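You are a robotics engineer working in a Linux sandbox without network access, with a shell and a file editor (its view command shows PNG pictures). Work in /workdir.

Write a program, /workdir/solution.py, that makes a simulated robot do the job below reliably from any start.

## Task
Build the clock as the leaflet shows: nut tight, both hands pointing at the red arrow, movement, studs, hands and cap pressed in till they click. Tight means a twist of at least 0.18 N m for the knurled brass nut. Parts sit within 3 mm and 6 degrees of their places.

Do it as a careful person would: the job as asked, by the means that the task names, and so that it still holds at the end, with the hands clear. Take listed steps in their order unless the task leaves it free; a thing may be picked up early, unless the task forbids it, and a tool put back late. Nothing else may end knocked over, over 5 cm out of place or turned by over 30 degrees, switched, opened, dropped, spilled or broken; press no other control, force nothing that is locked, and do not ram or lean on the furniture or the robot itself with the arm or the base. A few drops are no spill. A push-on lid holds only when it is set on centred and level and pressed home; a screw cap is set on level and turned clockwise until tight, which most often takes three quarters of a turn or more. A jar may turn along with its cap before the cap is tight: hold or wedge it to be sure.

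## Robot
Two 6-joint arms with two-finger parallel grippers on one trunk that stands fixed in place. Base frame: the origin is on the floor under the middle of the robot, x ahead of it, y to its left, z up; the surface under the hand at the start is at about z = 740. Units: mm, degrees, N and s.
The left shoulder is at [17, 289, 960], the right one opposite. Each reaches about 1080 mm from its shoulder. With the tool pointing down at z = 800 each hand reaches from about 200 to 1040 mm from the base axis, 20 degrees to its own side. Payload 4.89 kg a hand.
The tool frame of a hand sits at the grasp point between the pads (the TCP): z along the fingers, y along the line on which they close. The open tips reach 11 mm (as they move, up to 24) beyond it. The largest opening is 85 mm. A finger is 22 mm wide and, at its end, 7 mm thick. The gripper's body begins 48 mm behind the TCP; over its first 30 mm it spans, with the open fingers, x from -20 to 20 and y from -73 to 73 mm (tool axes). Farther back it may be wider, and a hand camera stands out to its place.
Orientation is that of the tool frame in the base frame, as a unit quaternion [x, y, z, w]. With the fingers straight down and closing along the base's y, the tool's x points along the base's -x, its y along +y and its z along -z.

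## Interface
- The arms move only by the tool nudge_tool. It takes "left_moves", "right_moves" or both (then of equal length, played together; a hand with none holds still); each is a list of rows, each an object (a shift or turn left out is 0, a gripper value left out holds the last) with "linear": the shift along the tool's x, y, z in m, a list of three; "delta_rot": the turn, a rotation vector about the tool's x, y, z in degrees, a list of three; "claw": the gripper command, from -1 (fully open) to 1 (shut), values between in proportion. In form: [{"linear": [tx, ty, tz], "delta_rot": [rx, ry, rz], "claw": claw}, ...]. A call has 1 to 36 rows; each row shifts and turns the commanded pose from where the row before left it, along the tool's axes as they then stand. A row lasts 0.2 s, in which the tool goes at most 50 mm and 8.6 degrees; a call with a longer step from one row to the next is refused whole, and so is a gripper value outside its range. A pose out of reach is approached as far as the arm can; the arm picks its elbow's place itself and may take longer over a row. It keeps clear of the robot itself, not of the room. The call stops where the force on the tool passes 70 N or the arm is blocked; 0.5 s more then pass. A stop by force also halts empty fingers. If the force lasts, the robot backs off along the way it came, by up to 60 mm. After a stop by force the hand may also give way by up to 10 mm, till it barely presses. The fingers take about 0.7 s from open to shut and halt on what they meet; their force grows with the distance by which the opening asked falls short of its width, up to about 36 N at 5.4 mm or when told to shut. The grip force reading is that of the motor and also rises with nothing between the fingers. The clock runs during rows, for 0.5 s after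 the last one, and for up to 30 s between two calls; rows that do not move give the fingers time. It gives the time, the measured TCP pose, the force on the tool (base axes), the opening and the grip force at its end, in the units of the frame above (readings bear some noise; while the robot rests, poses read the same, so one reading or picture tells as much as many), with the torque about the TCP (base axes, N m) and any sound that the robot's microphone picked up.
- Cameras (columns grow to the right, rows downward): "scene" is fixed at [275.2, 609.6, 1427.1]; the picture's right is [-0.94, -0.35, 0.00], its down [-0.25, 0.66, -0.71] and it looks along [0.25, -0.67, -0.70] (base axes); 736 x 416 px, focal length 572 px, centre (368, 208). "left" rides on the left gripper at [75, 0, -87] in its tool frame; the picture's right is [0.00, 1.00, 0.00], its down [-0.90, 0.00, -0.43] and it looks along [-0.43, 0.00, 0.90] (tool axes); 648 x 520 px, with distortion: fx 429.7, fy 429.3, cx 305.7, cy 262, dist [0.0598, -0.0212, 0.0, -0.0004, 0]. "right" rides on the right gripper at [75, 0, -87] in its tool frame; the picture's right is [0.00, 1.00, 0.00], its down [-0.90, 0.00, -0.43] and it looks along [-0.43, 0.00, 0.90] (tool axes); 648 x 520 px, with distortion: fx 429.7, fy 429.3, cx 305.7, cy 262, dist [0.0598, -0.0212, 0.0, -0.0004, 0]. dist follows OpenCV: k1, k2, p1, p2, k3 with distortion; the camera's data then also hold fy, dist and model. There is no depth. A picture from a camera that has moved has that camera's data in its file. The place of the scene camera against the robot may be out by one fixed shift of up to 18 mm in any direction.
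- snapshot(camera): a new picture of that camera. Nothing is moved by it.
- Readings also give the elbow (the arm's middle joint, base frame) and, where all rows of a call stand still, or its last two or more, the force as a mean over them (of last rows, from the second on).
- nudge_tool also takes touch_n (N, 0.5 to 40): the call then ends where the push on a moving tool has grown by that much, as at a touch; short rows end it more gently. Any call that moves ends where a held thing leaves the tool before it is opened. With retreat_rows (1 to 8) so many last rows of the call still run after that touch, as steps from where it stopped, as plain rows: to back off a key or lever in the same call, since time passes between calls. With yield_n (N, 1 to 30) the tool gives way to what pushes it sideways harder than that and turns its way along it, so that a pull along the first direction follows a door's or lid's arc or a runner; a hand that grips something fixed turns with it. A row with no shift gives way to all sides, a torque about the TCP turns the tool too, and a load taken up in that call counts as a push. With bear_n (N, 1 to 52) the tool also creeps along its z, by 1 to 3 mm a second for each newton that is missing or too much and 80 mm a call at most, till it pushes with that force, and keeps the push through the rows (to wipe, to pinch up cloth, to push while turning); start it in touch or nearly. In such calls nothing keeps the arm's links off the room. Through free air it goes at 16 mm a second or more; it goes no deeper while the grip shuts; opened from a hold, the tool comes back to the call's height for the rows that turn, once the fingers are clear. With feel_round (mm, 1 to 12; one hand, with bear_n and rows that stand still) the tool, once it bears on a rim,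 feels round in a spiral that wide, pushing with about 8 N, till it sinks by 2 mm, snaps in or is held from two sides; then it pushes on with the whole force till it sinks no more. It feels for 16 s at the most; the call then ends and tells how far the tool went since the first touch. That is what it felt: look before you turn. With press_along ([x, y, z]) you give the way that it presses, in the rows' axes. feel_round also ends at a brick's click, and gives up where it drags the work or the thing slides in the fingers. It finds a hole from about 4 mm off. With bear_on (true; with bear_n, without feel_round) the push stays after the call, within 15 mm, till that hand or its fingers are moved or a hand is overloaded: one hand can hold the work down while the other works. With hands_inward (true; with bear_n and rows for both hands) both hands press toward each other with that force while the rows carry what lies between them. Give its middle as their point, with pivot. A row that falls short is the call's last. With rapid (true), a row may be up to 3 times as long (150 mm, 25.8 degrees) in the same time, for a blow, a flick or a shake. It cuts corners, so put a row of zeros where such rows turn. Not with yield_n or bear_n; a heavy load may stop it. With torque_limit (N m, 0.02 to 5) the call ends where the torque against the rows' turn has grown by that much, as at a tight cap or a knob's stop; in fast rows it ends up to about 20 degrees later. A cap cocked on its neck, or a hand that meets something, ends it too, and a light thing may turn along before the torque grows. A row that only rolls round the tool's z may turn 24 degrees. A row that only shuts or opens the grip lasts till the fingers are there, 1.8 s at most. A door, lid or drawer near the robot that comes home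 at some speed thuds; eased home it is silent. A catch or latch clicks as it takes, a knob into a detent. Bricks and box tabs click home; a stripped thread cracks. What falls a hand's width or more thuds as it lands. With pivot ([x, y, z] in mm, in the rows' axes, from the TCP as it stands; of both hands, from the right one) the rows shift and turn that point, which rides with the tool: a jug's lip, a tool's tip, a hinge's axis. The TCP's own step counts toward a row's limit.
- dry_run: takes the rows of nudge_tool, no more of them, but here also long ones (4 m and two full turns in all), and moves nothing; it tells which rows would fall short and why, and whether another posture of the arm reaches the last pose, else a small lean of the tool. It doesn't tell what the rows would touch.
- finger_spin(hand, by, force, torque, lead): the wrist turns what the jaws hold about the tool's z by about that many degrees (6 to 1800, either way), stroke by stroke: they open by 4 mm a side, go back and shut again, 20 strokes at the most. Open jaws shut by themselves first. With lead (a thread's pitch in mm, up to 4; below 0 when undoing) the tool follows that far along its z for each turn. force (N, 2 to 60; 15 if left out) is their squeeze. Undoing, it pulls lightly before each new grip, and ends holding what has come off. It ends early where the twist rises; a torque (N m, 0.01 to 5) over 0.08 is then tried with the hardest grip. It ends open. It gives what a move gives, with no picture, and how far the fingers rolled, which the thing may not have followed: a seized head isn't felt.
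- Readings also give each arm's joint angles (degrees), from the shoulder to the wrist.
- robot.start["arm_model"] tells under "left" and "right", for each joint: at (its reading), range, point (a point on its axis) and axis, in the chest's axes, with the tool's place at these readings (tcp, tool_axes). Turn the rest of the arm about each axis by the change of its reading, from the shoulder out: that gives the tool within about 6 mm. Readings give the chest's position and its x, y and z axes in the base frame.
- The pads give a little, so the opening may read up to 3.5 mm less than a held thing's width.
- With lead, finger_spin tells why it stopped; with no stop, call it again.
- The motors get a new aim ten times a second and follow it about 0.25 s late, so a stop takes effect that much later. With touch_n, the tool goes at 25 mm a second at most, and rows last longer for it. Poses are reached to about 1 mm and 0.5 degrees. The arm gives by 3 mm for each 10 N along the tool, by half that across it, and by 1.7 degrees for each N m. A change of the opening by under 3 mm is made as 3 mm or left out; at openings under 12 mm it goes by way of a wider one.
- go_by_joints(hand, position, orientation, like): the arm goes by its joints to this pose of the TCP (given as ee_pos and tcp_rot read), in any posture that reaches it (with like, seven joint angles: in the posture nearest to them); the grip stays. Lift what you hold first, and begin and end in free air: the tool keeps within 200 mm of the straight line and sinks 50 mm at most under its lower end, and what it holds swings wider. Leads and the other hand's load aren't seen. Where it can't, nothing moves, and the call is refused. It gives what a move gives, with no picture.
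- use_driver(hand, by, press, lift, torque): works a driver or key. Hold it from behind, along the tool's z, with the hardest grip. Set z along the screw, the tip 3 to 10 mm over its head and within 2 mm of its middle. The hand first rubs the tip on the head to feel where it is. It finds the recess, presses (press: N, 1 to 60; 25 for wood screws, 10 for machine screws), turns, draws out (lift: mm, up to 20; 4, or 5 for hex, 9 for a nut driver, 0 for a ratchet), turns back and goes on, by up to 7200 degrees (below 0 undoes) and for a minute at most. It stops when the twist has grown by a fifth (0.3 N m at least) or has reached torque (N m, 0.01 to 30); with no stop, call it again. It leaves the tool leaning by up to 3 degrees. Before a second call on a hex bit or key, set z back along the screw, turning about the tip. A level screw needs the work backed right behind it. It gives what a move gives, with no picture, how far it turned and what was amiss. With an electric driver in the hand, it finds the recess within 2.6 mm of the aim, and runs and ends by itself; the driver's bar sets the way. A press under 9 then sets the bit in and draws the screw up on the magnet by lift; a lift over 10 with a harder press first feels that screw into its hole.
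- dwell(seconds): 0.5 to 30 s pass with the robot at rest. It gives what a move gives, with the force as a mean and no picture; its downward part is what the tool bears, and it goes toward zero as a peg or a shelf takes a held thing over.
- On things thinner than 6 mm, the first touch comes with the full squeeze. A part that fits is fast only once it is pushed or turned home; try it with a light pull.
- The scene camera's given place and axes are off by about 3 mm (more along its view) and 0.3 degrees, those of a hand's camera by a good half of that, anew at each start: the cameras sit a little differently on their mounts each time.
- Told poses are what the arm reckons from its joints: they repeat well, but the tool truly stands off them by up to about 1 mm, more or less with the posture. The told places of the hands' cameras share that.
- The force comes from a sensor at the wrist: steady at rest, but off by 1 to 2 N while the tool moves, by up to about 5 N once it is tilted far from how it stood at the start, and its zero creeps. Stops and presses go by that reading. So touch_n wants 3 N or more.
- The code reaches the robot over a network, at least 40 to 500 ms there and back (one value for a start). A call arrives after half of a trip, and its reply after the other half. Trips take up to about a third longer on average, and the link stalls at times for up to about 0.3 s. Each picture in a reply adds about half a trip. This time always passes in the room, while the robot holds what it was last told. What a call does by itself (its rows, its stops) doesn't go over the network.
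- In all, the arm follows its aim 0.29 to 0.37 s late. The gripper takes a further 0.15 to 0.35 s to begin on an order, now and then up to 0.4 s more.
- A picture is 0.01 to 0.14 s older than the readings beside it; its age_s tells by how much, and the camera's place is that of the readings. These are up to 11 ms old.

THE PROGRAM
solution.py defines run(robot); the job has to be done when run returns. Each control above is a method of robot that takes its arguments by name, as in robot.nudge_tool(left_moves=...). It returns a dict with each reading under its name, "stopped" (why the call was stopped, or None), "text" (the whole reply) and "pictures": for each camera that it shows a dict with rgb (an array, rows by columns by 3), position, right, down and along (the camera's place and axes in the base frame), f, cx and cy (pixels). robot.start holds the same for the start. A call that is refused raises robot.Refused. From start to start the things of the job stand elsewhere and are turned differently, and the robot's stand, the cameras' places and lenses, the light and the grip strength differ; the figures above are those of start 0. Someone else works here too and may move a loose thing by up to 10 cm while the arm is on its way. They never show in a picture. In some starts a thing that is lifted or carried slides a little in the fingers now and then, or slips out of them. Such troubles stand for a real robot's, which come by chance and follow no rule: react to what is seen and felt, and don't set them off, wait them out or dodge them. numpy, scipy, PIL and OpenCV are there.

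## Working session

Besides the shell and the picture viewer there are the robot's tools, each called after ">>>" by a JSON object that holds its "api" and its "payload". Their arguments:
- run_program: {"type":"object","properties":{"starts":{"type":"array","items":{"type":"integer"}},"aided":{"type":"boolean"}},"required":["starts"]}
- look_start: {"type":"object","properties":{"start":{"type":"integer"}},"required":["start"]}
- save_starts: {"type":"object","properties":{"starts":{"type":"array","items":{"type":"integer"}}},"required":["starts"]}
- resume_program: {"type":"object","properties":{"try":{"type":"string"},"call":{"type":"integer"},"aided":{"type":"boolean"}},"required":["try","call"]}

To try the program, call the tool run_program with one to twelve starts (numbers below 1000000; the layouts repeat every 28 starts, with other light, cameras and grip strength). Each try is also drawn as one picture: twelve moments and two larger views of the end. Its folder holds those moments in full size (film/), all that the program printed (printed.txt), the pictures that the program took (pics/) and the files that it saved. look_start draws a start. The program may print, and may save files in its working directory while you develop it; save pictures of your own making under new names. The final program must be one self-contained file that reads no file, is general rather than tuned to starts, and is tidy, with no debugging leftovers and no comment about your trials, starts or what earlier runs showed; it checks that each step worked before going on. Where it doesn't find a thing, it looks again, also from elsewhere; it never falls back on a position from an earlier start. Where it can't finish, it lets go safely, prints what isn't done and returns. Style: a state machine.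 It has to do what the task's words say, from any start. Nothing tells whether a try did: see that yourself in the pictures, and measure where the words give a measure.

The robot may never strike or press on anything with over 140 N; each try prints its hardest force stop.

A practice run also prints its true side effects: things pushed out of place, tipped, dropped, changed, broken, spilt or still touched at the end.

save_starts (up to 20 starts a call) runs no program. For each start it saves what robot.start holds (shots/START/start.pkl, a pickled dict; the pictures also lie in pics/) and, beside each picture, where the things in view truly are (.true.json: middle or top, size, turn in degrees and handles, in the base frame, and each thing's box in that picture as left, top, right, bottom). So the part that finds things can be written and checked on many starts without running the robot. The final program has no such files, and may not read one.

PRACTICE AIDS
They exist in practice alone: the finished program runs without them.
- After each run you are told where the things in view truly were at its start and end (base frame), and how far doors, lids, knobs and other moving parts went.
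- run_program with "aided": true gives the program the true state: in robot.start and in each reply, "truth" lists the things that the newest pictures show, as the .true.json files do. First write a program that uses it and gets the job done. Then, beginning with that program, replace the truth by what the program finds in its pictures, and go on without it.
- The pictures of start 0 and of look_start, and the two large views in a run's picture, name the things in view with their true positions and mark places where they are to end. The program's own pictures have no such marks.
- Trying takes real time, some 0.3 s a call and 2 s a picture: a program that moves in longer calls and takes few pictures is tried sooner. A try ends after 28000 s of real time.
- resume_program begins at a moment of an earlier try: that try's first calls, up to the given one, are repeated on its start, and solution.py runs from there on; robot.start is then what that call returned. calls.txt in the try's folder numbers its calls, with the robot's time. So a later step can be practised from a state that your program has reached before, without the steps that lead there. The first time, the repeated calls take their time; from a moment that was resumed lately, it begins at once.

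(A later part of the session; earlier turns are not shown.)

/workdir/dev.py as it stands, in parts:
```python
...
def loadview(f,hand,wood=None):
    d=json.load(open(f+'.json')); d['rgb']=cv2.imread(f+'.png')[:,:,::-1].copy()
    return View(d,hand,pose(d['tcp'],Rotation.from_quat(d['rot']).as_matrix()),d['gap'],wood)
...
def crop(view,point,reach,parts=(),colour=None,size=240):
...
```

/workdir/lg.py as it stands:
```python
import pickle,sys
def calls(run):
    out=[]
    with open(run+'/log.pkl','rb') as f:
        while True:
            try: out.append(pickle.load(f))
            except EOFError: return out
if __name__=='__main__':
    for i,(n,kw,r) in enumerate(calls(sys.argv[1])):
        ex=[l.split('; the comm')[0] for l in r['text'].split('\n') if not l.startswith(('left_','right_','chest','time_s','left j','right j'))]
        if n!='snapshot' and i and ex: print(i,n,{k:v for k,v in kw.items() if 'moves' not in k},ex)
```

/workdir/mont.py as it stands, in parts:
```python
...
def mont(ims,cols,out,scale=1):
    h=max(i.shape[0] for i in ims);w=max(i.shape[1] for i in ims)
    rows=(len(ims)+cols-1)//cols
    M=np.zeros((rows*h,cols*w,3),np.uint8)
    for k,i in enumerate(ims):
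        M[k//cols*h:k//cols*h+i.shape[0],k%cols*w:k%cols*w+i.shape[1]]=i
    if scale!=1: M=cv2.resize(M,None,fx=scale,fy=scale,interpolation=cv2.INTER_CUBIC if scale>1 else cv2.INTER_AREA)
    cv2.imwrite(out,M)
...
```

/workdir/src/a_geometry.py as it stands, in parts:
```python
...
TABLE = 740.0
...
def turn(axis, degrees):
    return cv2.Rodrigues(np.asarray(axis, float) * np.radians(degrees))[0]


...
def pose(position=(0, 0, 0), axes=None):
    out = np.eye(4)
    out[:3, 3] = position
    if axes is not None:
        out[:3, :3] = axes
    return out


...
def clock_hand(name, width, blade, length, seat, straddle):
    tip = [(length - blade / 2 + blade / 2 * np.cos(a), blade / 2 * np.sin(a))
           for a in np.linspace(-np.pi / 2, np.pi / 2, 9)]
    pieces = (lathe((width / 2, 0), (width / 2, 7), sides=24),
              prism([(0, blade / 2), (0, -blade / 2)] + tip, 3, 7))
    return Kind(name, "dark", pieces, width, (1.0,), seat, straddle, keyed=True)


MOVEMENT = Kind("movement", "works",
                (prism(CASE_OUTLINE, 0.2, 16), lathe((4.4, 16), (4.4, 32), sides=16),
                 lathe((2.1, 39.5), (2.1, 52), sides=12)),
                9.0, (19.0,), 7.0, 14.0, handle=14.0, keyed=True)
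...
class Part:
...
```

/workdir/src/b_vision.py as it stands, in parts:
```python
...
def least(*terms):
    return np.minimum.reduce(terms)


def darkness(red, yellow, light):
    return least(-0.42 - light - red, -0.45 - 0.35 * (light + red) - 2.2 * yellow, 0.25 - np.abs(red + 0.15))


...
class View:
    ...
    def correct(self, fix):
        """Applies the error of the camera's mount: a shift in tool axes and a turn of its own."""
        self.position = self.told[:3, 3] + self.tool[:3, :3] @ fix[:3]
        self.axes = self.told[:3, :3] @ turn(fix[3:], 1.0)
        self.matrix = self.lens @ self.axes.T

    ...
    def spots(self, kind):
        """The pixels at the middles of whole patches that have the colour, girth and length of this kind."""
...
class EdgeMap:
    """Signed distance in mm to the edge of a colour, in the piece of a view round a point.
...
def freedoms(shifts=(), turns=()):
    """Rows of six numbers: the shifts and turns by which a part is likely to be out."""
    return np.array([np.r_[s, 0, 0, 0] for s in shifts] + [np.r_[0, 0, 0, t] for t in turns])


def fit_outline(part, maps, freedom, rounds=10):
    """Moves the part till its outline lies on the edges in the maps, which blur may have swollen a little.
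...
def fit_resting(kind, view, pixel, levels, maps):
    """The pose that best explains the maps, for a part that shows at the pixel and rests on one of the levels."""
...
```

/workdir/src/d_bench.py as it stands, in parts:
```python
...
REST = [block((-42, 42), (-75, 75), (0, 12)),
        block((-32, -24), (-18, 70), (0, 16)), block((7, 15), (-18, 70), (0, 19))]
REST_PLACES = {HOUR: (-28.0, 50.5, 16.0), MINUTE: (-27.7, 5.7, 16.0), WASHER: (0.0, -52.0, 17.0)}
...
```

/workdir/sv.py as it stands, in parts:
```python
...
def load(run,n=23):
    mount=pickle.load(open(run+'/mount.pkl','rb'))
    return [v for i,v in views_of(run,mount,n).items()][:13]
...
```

View /workdir/v/m.png

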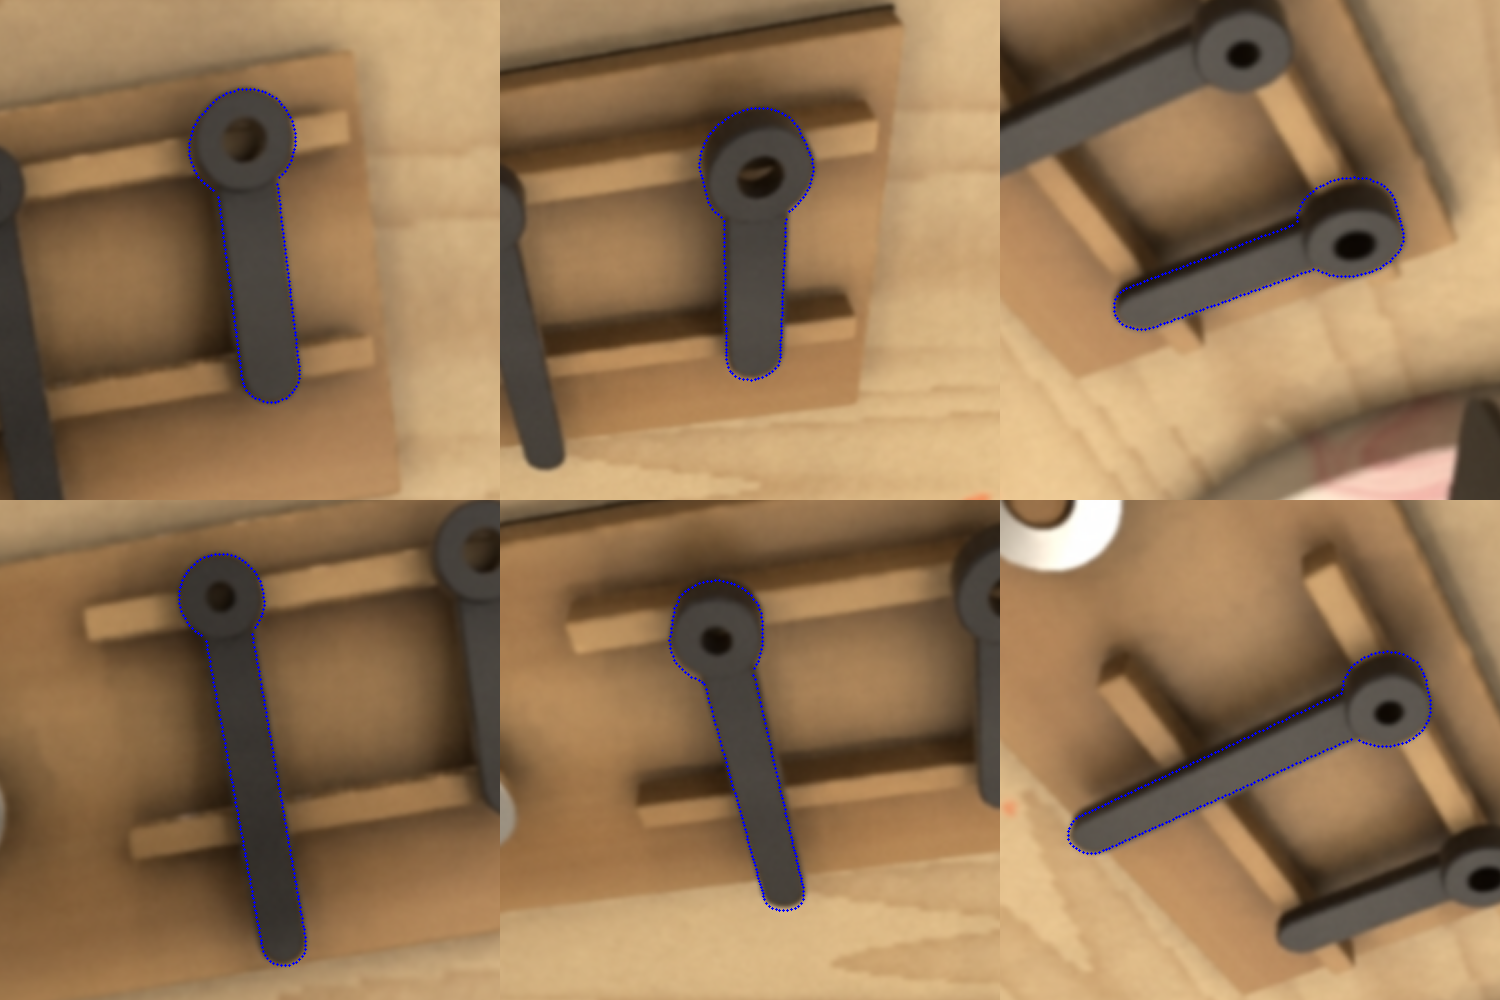

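```bash
cd /workdir; python3 - <<'E'
import re
def sub(f,a,b):
    s=open(f).read(); assert s.count(a)==1,(f,a,s.count(a)); open(f,'w').write(s.replace(a,b))
sub('src/a_geometry.py','+ tip, 3, 7))','+ tip, 2, 4.8))')
sub('src/d_bench.py','(0, 19))]','(0, 18))]')
sub('src/b_vision.py','''    return least(-0.42 - light - red, -0.45 - 0.35 * (light + red) - 2.2 * yellow, 0.25 - np.abs(red + 0.15))''',
'''    return least(-0.42 - light - red, -0.45 - 0.35 * (light + red) - 2.2 * yellow,
                 0.25 - np.abs(red + 0.15), yellow + 0.65)''')
E
cat > ed.py <<'E'
def sub(f,a,b):
    f='/workdir/src/'+f if '/' not in f else f
    s=open(f).read(); assert s.count(a)==1,(f,a,s.count(a)); open(f,'w').write(s.replace(a,b))
E
cat > t.py <<'E'
from sv import *
mount=pickle.load(open('runs/022_start0/mount.pkl','rb'))
vs=[]
for n in ('mov0','mov1','mov2','mov3'):
    v=loadview('runs/005_start0/'+n,'left'); v.correct(mount['left']); vs.append(v)
pt=np.array([722,137,758.])
for use in ([0,1],[0,2],[0,1,2,3]):
    maps=[EdgeMap(vs[i],MOVEMENT,pt) for i in use]
    px=list(vs[0].spots(MOVEMENT)); 
    f=fit_resting(MOVEMENT,vs[0],px[0],[TABLE],maps); print(f.pose[:3,3],f.axis,f.pose[:3,0],f.misfit)
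    for roll in (90,180,270):
        g=fit_outline(Part(MOVEMENT,f.pose@pose(axes=turn(Z,roll))),maps,freedoms([3*X,3*Y,Z],[5*Z])); print('   roll',roll,'%.3f'%g.misfit)
mont([crop(v,f.middle+10*f.axis,45,[f],colour='works',size=600) for v in vs],2,'v/m.png')
E
python3 t.py
```

```text
[698.25 136.88 757.58] [1.   0.05 0.  ] [ 0.05 -1.    0.  ] 0.1924374091856521
   roll 90 0.271
   roll 180 0.284
   roll 270 0.247
[698.09 136.99 757.78] [1.   0.04 0.  ] [ 0.04 -1.    0.  ] 0.17584166119584985
   roll 90 0.291
   roll 180 0.287
   roll 270 0.188
[698.07 136.82 757.75] [1.   0.05 0.  ] [ 0.05 -1.    0.  ] 0.27661799764282724
   roll 90 0.374
   roll 180 0.396
   roll 270 0.323
```

View /workdir/v/m.png

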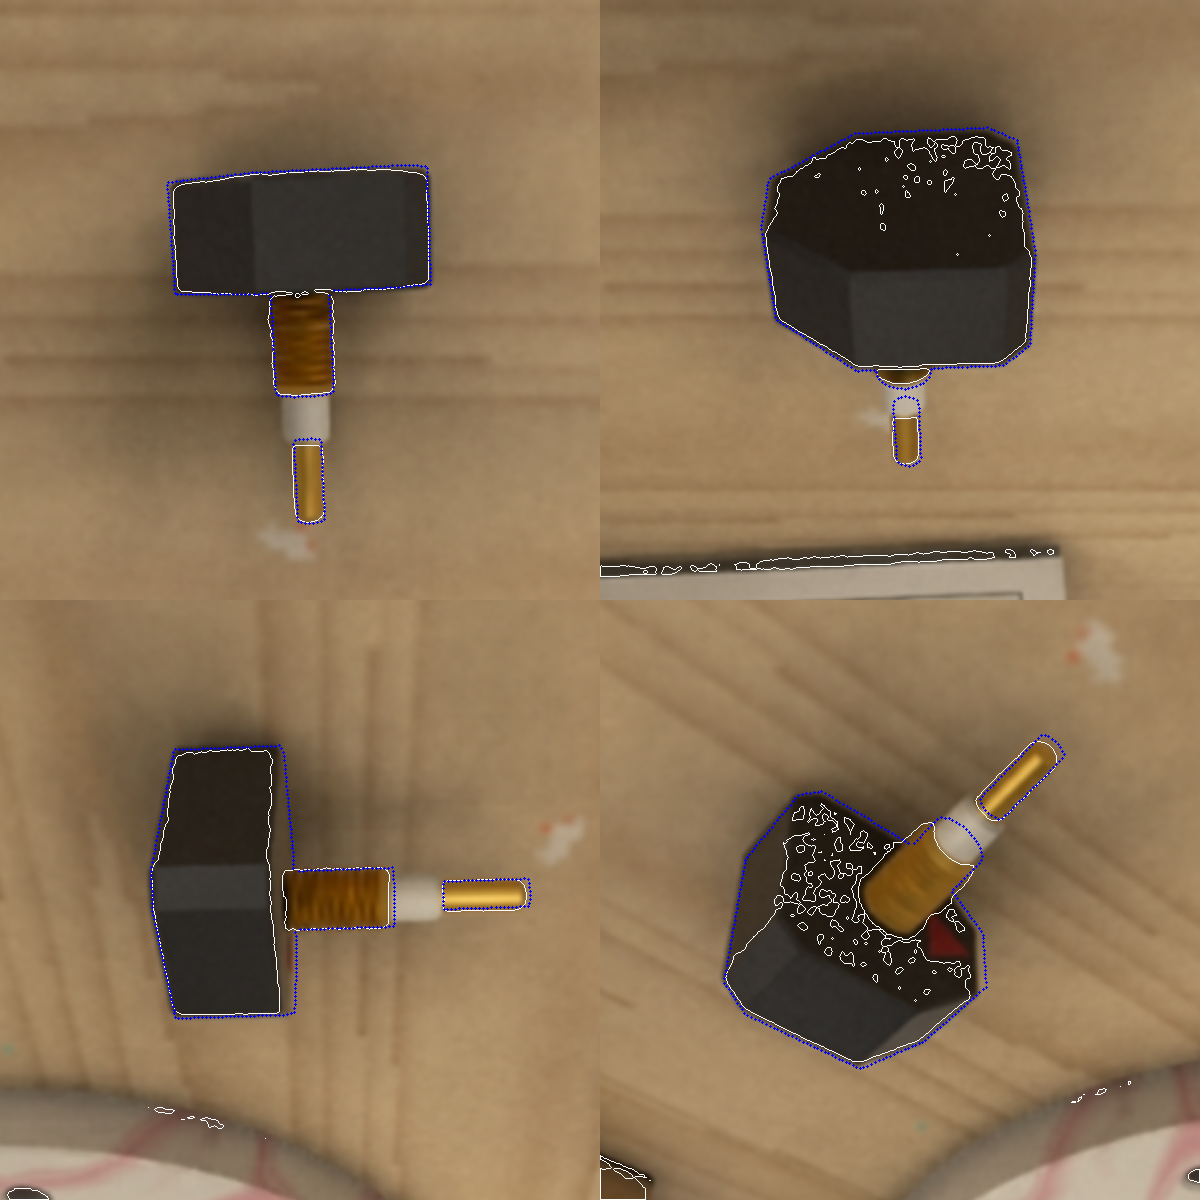

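```bash
cd /workdir; cat runs/020_start7/notes.txt | cut -c1-260 | head -70; echo; grep -n -i "hou\|min\|cap\|feel\|touch\|bear" runs/021_start7/notes.txt | cut -c1-250 | tail -22
```

```text
[9] cal right [-0.85  0.39  3.77  0.05  0.08  0.05] [694.93 -21.93 740.16] 108.90715336449107
[16] cal left [-0.89  0.93 -0.71 -0.11  0.09  0.06] [695.45 -22.96 739.86] 108.90371817497484
[20] look movement [765.07 149.03 747.47] [0. 0. 1.] 22.7 0.19
[22] down t=46.5 [764.5 148.7 781.7] F [-0.3 -0.2  0.5] T [ 0.03 -0.07  0.03] gap 28.4 gf 0.1 []
[23] grip t=48.4 [764.5 148.7 781.9] F [-0.2 -0.1  0.5] T [-0.01 -0.03  0.02] gap 9.6 gf 23.0 []
[24] lift t=50.1 [764.8 148.5 831. ] F [ 0.2 -0.1 -0.7] T [0.   0.03 0.01] gap 9.6 gf 23.1 []
[25] seat [695.74 -23.54 782.29]
[28] feel t=59.6 [695.6 -22.6 787.7] F [0.3 0.6 3. ] T [-0.01  0.03  0.03] gap 9.6 gf 22.9 ['the left tool went since the first touch: [0.0, 0.3, -7.8]', 'heard: snap', 'ed in row 3 (left hand): it sank and bears again, or is held from two sides']
[29] bear t=61.6 [695.7 -22.7 787.7] F [-10.    4.8  29.4] T [0.04 0.25 0.  ] gap 9.6 gf 22.6 []
[30] open t=64.1 [695.7 -22.6 787.7] F [ 0.3 -0.2  0.3] T [0.02 0.03 0.01] gap 30.4 gf 0.1 []
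[40] look cover [777.83 255.1  745.92] [0. 0. 1.] 0.0 0.13
[42] down t=88.5 [777.4 255.4 763.6] F [ 0.1 -0.5  0.2] T [ 0.08 -0.01  0.01] gap 68.8 gf 0.0 []
[43] grip t=91.0 [777.5 255.4 763.7] F [-0.1 -0.3  0.6] T [ 0.05 -0.05  0.01] gap 56.8 gf 22.9 []
[44] lift t=92.7 [777.3 255.5 813.4] F [ 0.8 -0.5 -0.5] T [0.1  0.06 0.  ] gap 56.8 gf 22.7 []
[45] seat [695.12 -22.66 779.65]
[48] touch t=104.9 [695.3 -22.4 780.1] F [-0.2 -0.2  0.6] T [ 0.   -0.05  0.02] gap 56.8 gf 22.9 ['n row 15 (left hand): the force on the tool changed by as much as was asked']
[49] open t=106.6 [695.4 -22.4 780.1] F [ 0.1 -0.3  0.2] T [0.03 0.   0.02] gap 70.0 gf 0.1 []
[60] look washer [ 783.7  -285.86  759.98] [0. 0. 1.] 0.0 0.05
[62] down t=135.2 [ 783.7 -286.2  778.1] F [ 0.  -0.4  0.4] T [0.06 0.01 0.01] gap 35.6 gf 0.0 []
[63] grip t=136.9 [ 783.7 -286.2  778.3] F [-0.3 -0.3  0.5] T [ 0.04 -0.03  0.01] gap 24.0 gf 22.6 []
[64] lift t=138.5 [ 783.8 -286.4  828. ] F [-1.2 -0.1 -0.5] T [ 0.01 -0.17  0.01] gap 24.0 gf 22.5 []
[65] seat [694.93 -22.27 791.46]
[68] touch t=147.0 [695.1 -22.8 791.7] F [-0.7 -0.6  1.2] T [ 0.07 -0.11  0.01] gap 24.0 gf 22.5 [' row 13 (right hand): the force on the tool changed by as much as was asked']
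[69] open t=148.7 [695.  -22.8 791.7] F [-1.1  0.   0.6] T [ 0.   -0.16  0.02] gap 36.0 gf 0.0 []
[79] look nut [ 791.58 -378.01  743.58] [0. 0. 1.] 0.0 0.13
[81] down t=175.2 [ 791.6 -377.7  764.8] F [-0.3  0.4 -0.1] T [-0.05 -0.05  0.  ] gap 40.4 gf 0.0 []
[82] grip t=177.2 [ 791.5 -377.7  764.9] F [0.  0.1 0.1] T [0.   0.01 0.01] gap 28.0 gf 22.6 []
[83] lift t=178.8 [ 791.5 -377.9  815.1] F [-0.2  0.2 -0.5] T [-0.03 -0.03  0.  ] gap 28.0 gf 22.5 []
[84] seat [694.85 -21.62 795.06]
[87] touch t=189.7 [694.6 -21.6 804.2] F [-0.5 -0.2  1.2] T [ 0.02 -0.1   0.  ] gap 27.6 gf 22.3 [' row 13 (right hand): the force on the tool changed by as much as was asked']
[89] turn t=194.6 [694.8 -22.  802.5] F [-2.3 -1.1  4.4] T [-0.01 -0.06  0.04] gap 27.6 gf 22.9 []
[89] [ 21.8  46.2  76.  122.   89.9 152.9]
[90] back t=199.6 [694.6 -21.9 801.6] F [-0.4  0.7 -0.5] T [-0.11 -0.05  0.  ] gap 38.0 gf 0.1 []
[92] grip t=202.3 [694.6 -21.8 801.7] F [-0.5  1.  -0.1] T [-0.09 -0.07 -0.02] gap 27.6 gf 22.4 []
[93] turn t=206.9 [694.7 -22.  800.4] F [-2.1 -1.3  5. ] T [ 0.05 -0.15  0.02] gap 27.6 gf 22.6 []
[93] [ 21.8  46.3  76.3 122.6  90.  152.6]
[94] back t=211.8 [694.3 -21.  799.3] F [0.3 0.  0.3] T [ 0.01  0.03 -0.01] gap 38.0 gf 0.1 []
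[96] grip t=214.6 [694.5 -21.8 799.4] F [ 0.1 -1.7  0. ] T [-0.02  0.02 -0.01] gap 28.0 gf 23.2 []
[97] turn t=219.1 [694.8 -21.9 798. ] F [-1.7 -0.8  4.6] T [-0.1  -0.09  0.02] gap 28.0 gf 23.0 []
[97] [ 21.8  46.5  76.4 122.8  90.  152.9]
[98] back t=224.1 [694.6 -21.8 797.1] F [-0.9 -0.2  0.7] T [ 0.03 -0.13 -0.01] gap 37.6 gf 0.1 []
[100] grip t=226.5 [694.5 -21.9 797.1] F [-0.6 -0.5  0.5] T [ 0.07 -0.08  0.  ] gap 27.6 gf 22.7 []
[101] turn t=230.8 [694.5 -22.  795.9] F [-1.3 -0.7  4.5] T [-0.01  0.06  0.03] gap 27.6 gf 22.9 []
[101] [ 21.8  46.6  76.5 123.1  89.9 152.7]
[102] back t=235.5 [695.5 -21.6 795.1] F [-0.9  0.1  0. ] T [-0.01 -0.12 -0.01] gap 38.0 gf 0.0 []
[104] grip t=238.0 [695.5 -21.6 795.2] F [-0.8  0.   0.1] T [ 0.04 -0.1  -0.01] gap 27.6 gf 22.6 []
[105] turn t=242.1 [695.1 -21.4 793.7] F [-1.  -0.7  4.5] T [ 0.   -0.03  0.02] gap 27.6 gf 22.8 []
[105] [ 21.8  46.8  76.6 123.6  90.  152.8]
[106] back t=246.6 [695.2 -21.1 792.8] F [-0.8 -0.9 -0.7] T [ 0.13 -0.11 -0.01] gap 37.6 gf 0.0 []
[108] grip t=249.0 [695.3 -21.5 792.9] F [-0.7 -2.1  0.1] T [-0.01 -0.11  0.  ] gap 28.0 gf 22.6 []
[109] turn t=253.1 [695.2 -21.1 791.4] F [-0.5 -1.2  4.3] T [-0.06 -0.01  0.01] gap 28.0 gf 23.0 []
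[109] [ 21.9  47.   76.4 123.5  90.2 152.7]
[110] back t=263.4 [694.8 -21.6 794.8] F [-0.6  0.3  0.4] T [-0.05 -0.07 -0.01] gap 38.4 gf 0.0 []
[112] grip t=265.9 [694.8 -21.5 794.9] F [-0.6  1.   0.5] T [-0.06 -0.1   0.  ] gap 28.0 gf 22.8 []
[113] turn t=275.2 [694.8 -21.6 793.9] F [-0.8  0.   0.1] T [-0.01 -0.11 -0.11] gap 27.6 gf 22.2 ['stopped in row 36 (right hand): the torque grew by the amount asked']
[113] [ 21.8  46.8  76.5 123.2  89.9 126.9]
[118] start q6 -137.3 T -0.01 F 0.5 794.9 28.0 22.6 [('marbled ', [695.0, -22.0, 748.0], 19.0), ('yellow c', [695.0, -21.0, 762.0], -178.0), ('knurled ', [695.0, -22.0, 774.0], -95.0)]
[120] lim 0.15 2 stopped in row 3  q6 -135.1 T -0.14 F 0.3 794.9 28.0 23.0 [('marbled ', [695.0, -22.0, 748.0], 19.0), ('yellow c', [695.0, -21.0, 762.0], -178.0), ('knurled ', [695.0, -22.0, 774.0], -97.0)]
[124] lim 0.19 2 stopped in row 3  q6 -131.4 T -0.15 F 0.5 794.9 28.0 22.9 [('marbled ', [695.0, -22.0, 748.0], 19.0), ('yellow c', [695.0, -21.0, 762.0], -178.0), ('knurled ', [695.0, -22.0, 774.0], -100.0)]
[128] lim 0.22 2 stopped in row 3  q6 -129.8 T -0.19 F 0.5 795.0 28.0 23.0 [('marbled ', [695.0, -22.0, 748.0], 19.0), ('yellow c', [695.0, -21.0, 762.0], -178.0), ('knurled ', [695.0, -22.0, 774.0], -101.0)]
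[132] lim 0.25 2 stopped in row 7  q6 -117.8 T -0.12 F 0.2 795.1 27.6 22.8 [('marbled ', [695.0, -22.0, 748.0], 19.0), ('yellow c', [695.0, -21.0, 762.0], -178.0), ('knurled ', [695.0, -22.0, 774.0], -103.0)]
[136] lim 0.28 2 stopped in row 4  q6 -112.3 T -0.12 F -0.1 795.1 28.0 23.3 [('marbled ', [695.0, -22.0, 748.0], 19.0), ('yellow c', [695.0, -21.0, 762.0], -178.0), ('knurled ', [695.0, -22.0, 774.0], -105.0)]
[140] lim 0.32 2 None q6 -83.0 T 0.19 F 0.9 795.1 28.0 22.1 [('marbled ', [695.0, -22.0, 748.0], 19.0), ('yellow c', [695.0, -21.0, 762.0], -179.0), ('knurled ', [695.0, -22.0, 774.0], -108.0)]
[144] lim 0.25 8 stopped in row 3  q6 -76.1 T -0.19 F 0.4 795.2 27.6 22.4 [('marbled ', [695.0, -22.0, 748.0], 19.0), ('yellow c', [695.0, -21.0, 762.0], -179.0), ('knurled ', [695.0, -22.0, 774.0], -107.0)]
[148] lim 0.30 8 None q6 -37.1 T 0.22 F 0.3 795.6 27.6 22.7 [('marbled ', [695.0, -22.0, 748.0], 19.0), ('yellow c', [695.0, -21.0, 762.0], -179.0), ('knurled ', [695.0, -22.0, 774.0], -108.0)]
[152] lim 0.35 8 None q6 3.2 T 0.2 F 0.8 795.9 28.0 23.1 [('marbled ', [695.0, -22.0, 748.0], 19.0), ('yellow c', [695.0, -21.0, 762.0], -179.0), ('knurled ', [695.0, -22.0, 774.0], -109.0)]
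[157] ['fingers rolled: 1.0', 'strokes: 2', 'stopped: the twist at the wrist rose to the torque asked for']
[158] spin q6 -123.9 T -0.02 F 0.2 795.6 41.6 0.0 [('marbled ', [695.0, -22.0, 748.0], 19.0), ('yellow c', [695.0, -21.0, 762.0], -179.0), ('knurled ', [695.0, -22.0, 774.0], -109.0)]
[159] ['fingers rolled: 90.0', 'strokes: 2']
[160] spin q6 -33.9 T -0.01 F 0.3 795.9 42.0 0.0 [('marbled ', [695.0, -22.0, 748.0], 19.0), ('yellow c', [695.0, -21.0, 762.0], -180.0), ('knurled ', [695.0, -22.0, 774.0], -111.0)]

8:[28] feel t=59.6 [695.6 -22.6 787.7] F [0.3 0.6 3. ] T [-0.01  0.03  0.03] gap 9.6 gf 22.9 ['the left tool went since the first touch: [0.0, 0.3, -7.8]', 'heard: snap', 'ed in row 3 (left hand): it sank and bears again, or is held from two sides']
9:[29] bear t=61.6 [695.7 -22.7 787.7] F [-10.    4.8  29.4] T [0.04 0.25 0.  ] gap 9.6 gf 22.6 []
16:[48] touch t=104.9 [695.3 -22.4 780.1] F [-0.2 -0.2  0.6] T [ 0.   -0.05  0.02] gap 56.8 gf 22.9 ['n row 15 (left hand): the force on the tool changed by as much as was asked']
23:[68] touch t=147.0 [695.1 -22.8 791.7] F [-0.7 -0.6  1.2] T [ 0.07 -0.11  0.01] gap 24.0 gf 22.5 [' row 13 (right hand): the force on the tool changed by as much as was asked']
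30:[87] touch t=189.7 [694.6 -21.6 804.2] F [-0.5 -0.2  1.2] T [ 0.02 -0.1   0.  ] gap 27.6 gf 22.3 [' row 13 (right hand): the force on the tool changed by as much as was asked']
97:[164] look hour hand [ 755.71 -184.15  761.2 ] [0. 0. 1.] -0.1 0.10
103:[175] touch t=389.0 [694.7 -21.5 809.7] F [-0.6  0.2  0.8] T [-0.11 -0.11 -0.01] gap 16.8 gf 22.7 [' row 13 (right hand): the force on the tool changed by as much as was asked']
104:[176] feel t=392.8 [695.3 -22.7 802.5] F [-1.1  0.4  2.7] T [-0.05 -0.13 -0.03] gap 16.8 gf 23.2 ['the right tool went since the first touch: [0.5, -1.0, -7.0]', 'heard: snap', 'd in row 3 (right hand): it sank and bears again, or is held from tw
105:[187] look minute hand [ 756.22 -229.04  761.49] [0. 0. 1.] -0.1 0.11
111:[198] touch t=434.2 [694.7 -20.8 822.4] F [-1.3  0.3  0.7] T [-0.09 -0.18 -0.02] gap 14.4 gf 23.0 ['n row 9 (right hand): the force on the tool changed by as much as was asked']
112:[199] feel t=438.7 [694.8 -21.3 810.3] F [-1.1  0.2  2.4] T [-0.08 -0.14  0.  ] gap 14.4 gf 22.3 ['the right tool went since the first touch: [0.1, -0.6, -12.1]', 'heard: snap', 'd in row 3 (right hand): it sank and bears again, or is held from t
113:[210] look cap [ 694.52 -392.82  747.59] [1.   0.04 0.  ] 0.0 0.21
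119:[220] touch t=486.2 [694.  -21.1 823. ] F [-0.3  0.7  2.1] T [-0.09 -0.08 -0.01] gap 15.6 gf 22.3 [' row 11 (right hand): the force on the tool changed by as much as was asked']
120:[221] feel t=495.6 [689.1 -21.4 815.5] F [-0.5  0.3  1.4] T [ 0.03 -0.03 -0.03] gap 15.6 gf 22.8 ['the right tool went since the first touch: [-5.0, -0.4, -6.8]', 'heard: snap', 'd in row 3 (right hand): it sank and bears again, or is held from t
121:[230] touch t=512.7 [694.4 -20.5 831.2] F [-0.5  0.9  1.1] T [-0.14 -0.09 -0.01] gap 0.0 gf 13.2 [' row 12 (right hand): the force on the tool changed by as much as was asked']
122:[231] bear t=515.0 [694.6 -20.1 830.9] F [-8.6 -2.6 31.1] T [-0.23  0.1   0.02] gap 0.0 gf 12.6 []
```

```bash
cd /workdir; cat exp/e1.py | head -60; cat runs/009_start0/notes.txt | cut -c1-260 | head -50; python3 lg.py runs/021_start7 | cut -c1-420 | tail -12
```

```text
def run(robot):
    rig=Rig(robot); h='right'
    park(rig,'left'); rig.snapshot(h)
    D=calibrate(rig,h,(656,-22))
    holes=hole_places(D)
    for kind,place,k,off,how in [(ORANGE,(583,-220,764),1,(0,0),'touch'),(ORANGE,(541,-220,764),2,(2,0),'feel'),(TEAL,(583,-178,764),0,(0,0),'bear'),(TEAL,(488,-285,754),9,(1.2,0),'touch')]:
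        p=look(rig,h,kind,place)
        gap=kind.width+12; reach=tip_reach(kind.width)
        g=pose(carry(p.pose,Z*(3+reach)),tool_axes(0 if kind is TEAL else 0))
        rig.travel({h:shifted(g,30*Z)},830,{h:gap}); rig.slide(h,g); rep(rig,h,'down')
        rig.grip(h,0); rep(rig,h,'grip')
        rig.slide(h,shifted(g,40*Z)); rep(rig,h,'lift'); save(rig,h,f'held{k}')
        seat=pose(holes[k]+np.r_[off,0]+Z*(3+reach),tool_axes(0))
        rig.travel({h:shifted(seat,12*Z)},830); rep(rig,h,'hover'); print('seat',seat[:3,3]); save(rig,h,f'hover{k}')
        if how=='touch':
            for n in (5,8,8,8):
                rig.slide(h,shifted(seat,-8*Z),2.0,touch_n=n); rep(rig,h,'touch')
        elif how=='bear':
            rig.follow({h:[rig.aim[h]]*10},bear_n=25); rep(rig,h,'bear')
        else:
            rig.follow({h:[rig.aim[h]]*3},bear_n=25,feel_round=4); rep(rig,h,'feel')
        rig.follow({h:[rig.aim[h]]*2}); rep(rig,h,'still')
        rig.grip(h,gap); rep(rig,h,'open')
        rig.slide(h,shifted(seat,50*Z)); rep(rig,h,'up'); save(rig,h,f'after{k}')
[8] cal right [-0.43  0.79 -3.88  0.17  0.36 -0.13] [656.05 -21.68 739.38] -90.76747093411404
[12] look orange stud [ 582.6  -219.93  764.35] [ 0.04 -0.01  1.  ] 0.0 0.07
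[14] down t=25.4 [ 583.2 -220.6  785.6] F [0.7 0.5 0.3] T [-0.05  0.09  0.02] gap 27.5 gf 0.0 None []
[15] grip t=27.1 [ 583.1 -220.6  785.3] F [0.5 0.5 0.1] T [-0.06  0.05  0.01] gap 15.1 gf 35.7 None []
[16] lift t=28.4 [ 583.3 -220.8  825.3] F [ 0.3 -0.1 -0.5] T [ 0.02  0.04 -0.01] gap 15.1 gf 35.6 None []
[18] hover t=31.4 [616.5 -87.5 795. ] F [ 0.4 -0.1  0.4] T [0.02 0.06 0.  ] gap 15.1 gf 36.2 None []
[18] seat [616.66 -87.84 782.65]
[20] touch t=34.2 [616.9 -88.1 788.1] F [ 0.5 -0.2  0.5] T [0.02 0.05 0.03] gap 15.1 gf 35.4 stopped in row 7 (right hand): the force on the tool changed by as much as was asked; the commanded pose now lies on the row's line, as far along as the tool got ["sto
[21] touch t=36.5 [617.  -88.1 784.3] F [0.8 0.1 2.2] T [0.   0.11 0.  ] gap 15.1 gf 35.3 stopped in row 6 (right hand): the force on the tool changed by as much as was asked; the commanded pose now lies on the row's line, as far along as the tool got ["stoppe
[22] touch t=38.2 [616.9 -88.1 784.3] F [ 0.7 -0.1  2. ] T [0.   0.12 0.01] gap 15.1 gf 36.2 stopped in row 4 (right hand): the force on the tool changed by as much as was asked; the commanded pose now lies on the row's line, as far along as the tool got ["sto
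[23] touch t=39.9 [617.  -88.1 784.3] F [0.4 0.2 1.8] T [-0.03  0.08  0.01] gap 15.1 gf 35.8 stopped in row 4 (right hand): the force on the tool changed by as much as was asked; the commanded pose now lies on the row's line, as far along as the tool got ["sto
[24] still t=41.4 [617.  -88.1 784.3] F [ 0.2 -0.1  1. ] T [0.01 0.05 0.01] gap 15.1 gf 35.4 None []
[25] open t=43.1 [616.9 -88.1 784. ] F [ 0.8  0.4 -0.1] T [-0.07  0.08  0.01] gap 27.5 gf 0.2 None []
[26] up t=44.6 [616.3 -88.3 832. ] F [ 0.7  0.8 -0.5] T [-0.12  0.09  0.  ] gap 27.5 gf 0.0 None []
[31] look orange stud [ 540.47 -220.05  764.29] [ 0.03 -0.01  1.  ] 0.0 0.04
[33] down t=53.5 [ 540.8 -220.2  785. ] F [ 0.2 -0.4  0.8] T [ 0.07 -0.02  0.01] gap 27.5 gf 0.1 None []
[34] grip t=55.2 [ 540.9 -220.1  784.7] F [ 0.1 -0.1  0.8] T [ 0.04 -0.03  0.01] gap 15.1 gf 35.7 None []
[35] lift t=56.6 [ 540.8 -220.   825.3] F [ 0.8  0.  -0.4] T [0.   0.11 0.01] gap 15.1 gf 35.9 None []
[37] hover t=59.7 [590.4 -58.8 794.3] F [0.5 0.3 0.6] T [-0.04  0.07  0.02] gap 15.1 gf 36.0 None []
[37] seat [590.85 -59.28 782.65]
[39] feel t=65.0 [589.  -59.2 781.7] F [ 0.3 -0.8  3.7] T [0.08 0.07 0.02] gap 15.1 gf 35.5 stopped in row 3 (right hand): it sank and bears again, or is held from two sides; the commanded pose is now the measured one ['the right tool went since the first touc
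[40] still t=66.6 [589.  -59.2 781.7] F [ 0.6 -0.6  0.8] T [0.1  0.05 0.03] gap 15.1 gf 35.9 None []
[41] open t=68.3 [589.  -59.2 781.7] F [ 0.5 -0.4  0.4] T [0.06 0.06 0.03] gap 27.5 gf 0.1 None []
[42] up t=69.8 [590.7 -59.2 832.9] F [0.8 0.2 0. ] T [-0.03  0.09  0.02] gap 27.5 gf 0.1 None []
[47] look teal stud [ 583.01 -177.93  761.92] [ 0.02 -0.   -1.  ] 0.0 0.15
[48] Traceback (most recent call last):
  File "solution.py", line 872, in run
    _run(recorder)
    ~~~~^^^^^^^^^^
  File "solution.py", line 819, in run
    rig.travel({h:shifted(g,30*Z)},830,{h:gap}); rig.slide(h,g); rep(rig,h,'down')
    ~~~~~~~~~~^^^^^^^^^^^^^^^^^^^^^^^^^^^^^^^^^
  File "solution.py", line 775, in travel
    raise Trouble(f"a move was stopped: {stopped}")
<run_path>.Trouble: a move was stopped: stopped in row 3 (right hand): the force on the tool passed its limit at 70 N (the readings are from after the stop); the commanded pose is now the measured one

68 nudge_tool {'touch_n': 5} ['stopped in row 13 (right hand): the force on the tool changed by as much as was asked']
87 nudge_tool {'touch_n': 4} ['stopped in row 13 (right hand): the force on the tool changed by as much as was asked']
113 nudge_tool {'torque_limit': 0.08} ['stopped in row 36 (right hand): the torque grew by the amount asked']
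166 nudge_tool {'touch_n': 3} ['stopped in row 12 (right hand): the force on the tool changed by as much as was asked']
175 nudge_tool {'touch_n': 4} ['stopped in row 13 (right hand): the force on the tool changed by as much as was asked']
176 nudge_tool {'bear_n': 25, 'feel_round': 2} ['the right tool went since the first touch: [0.5, -1.0, -7.0]', 'heard: snap', 'stopped in row 3 (right hand): it sank and bears again, or is held from two sides']
189 nudge_tool {'touch_n': 3} ['stopped in row 13 (right hand): the force on the tool changed by as much as was asked']
198 nudge_tool {'touch_n': 4} ['stopped in row 9 (right hand): the force on the tool changed by as much as was asked']
199 nudge_tool {'bear_n': 25, 'feel_round': 2} ['the right tool went since the first touch: [0.1, -0.6, -12.1]', 'heard: snap', 'stopped in row 3 (right hand): it sank and bears again, or is held from two sides']
220 nudge_tool {'touch_n': 4} ['stopped in row 11 (right hand): the force on the tool changed by as much as was asked']
221 nudge_tool {'bear_n': 25, 'feel_round': 2} ['the right tool went since the first touch: [-5.0, -0.4, -6.8]', 'heard: snap', 'stopped in row 3 (right hand): it sank and bears again, or is held from two sides']
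230 nudge_tool {'touch_n': 4} ['stopped in row 12 (right hand): the force on the tool changed by as much as was asked']
```

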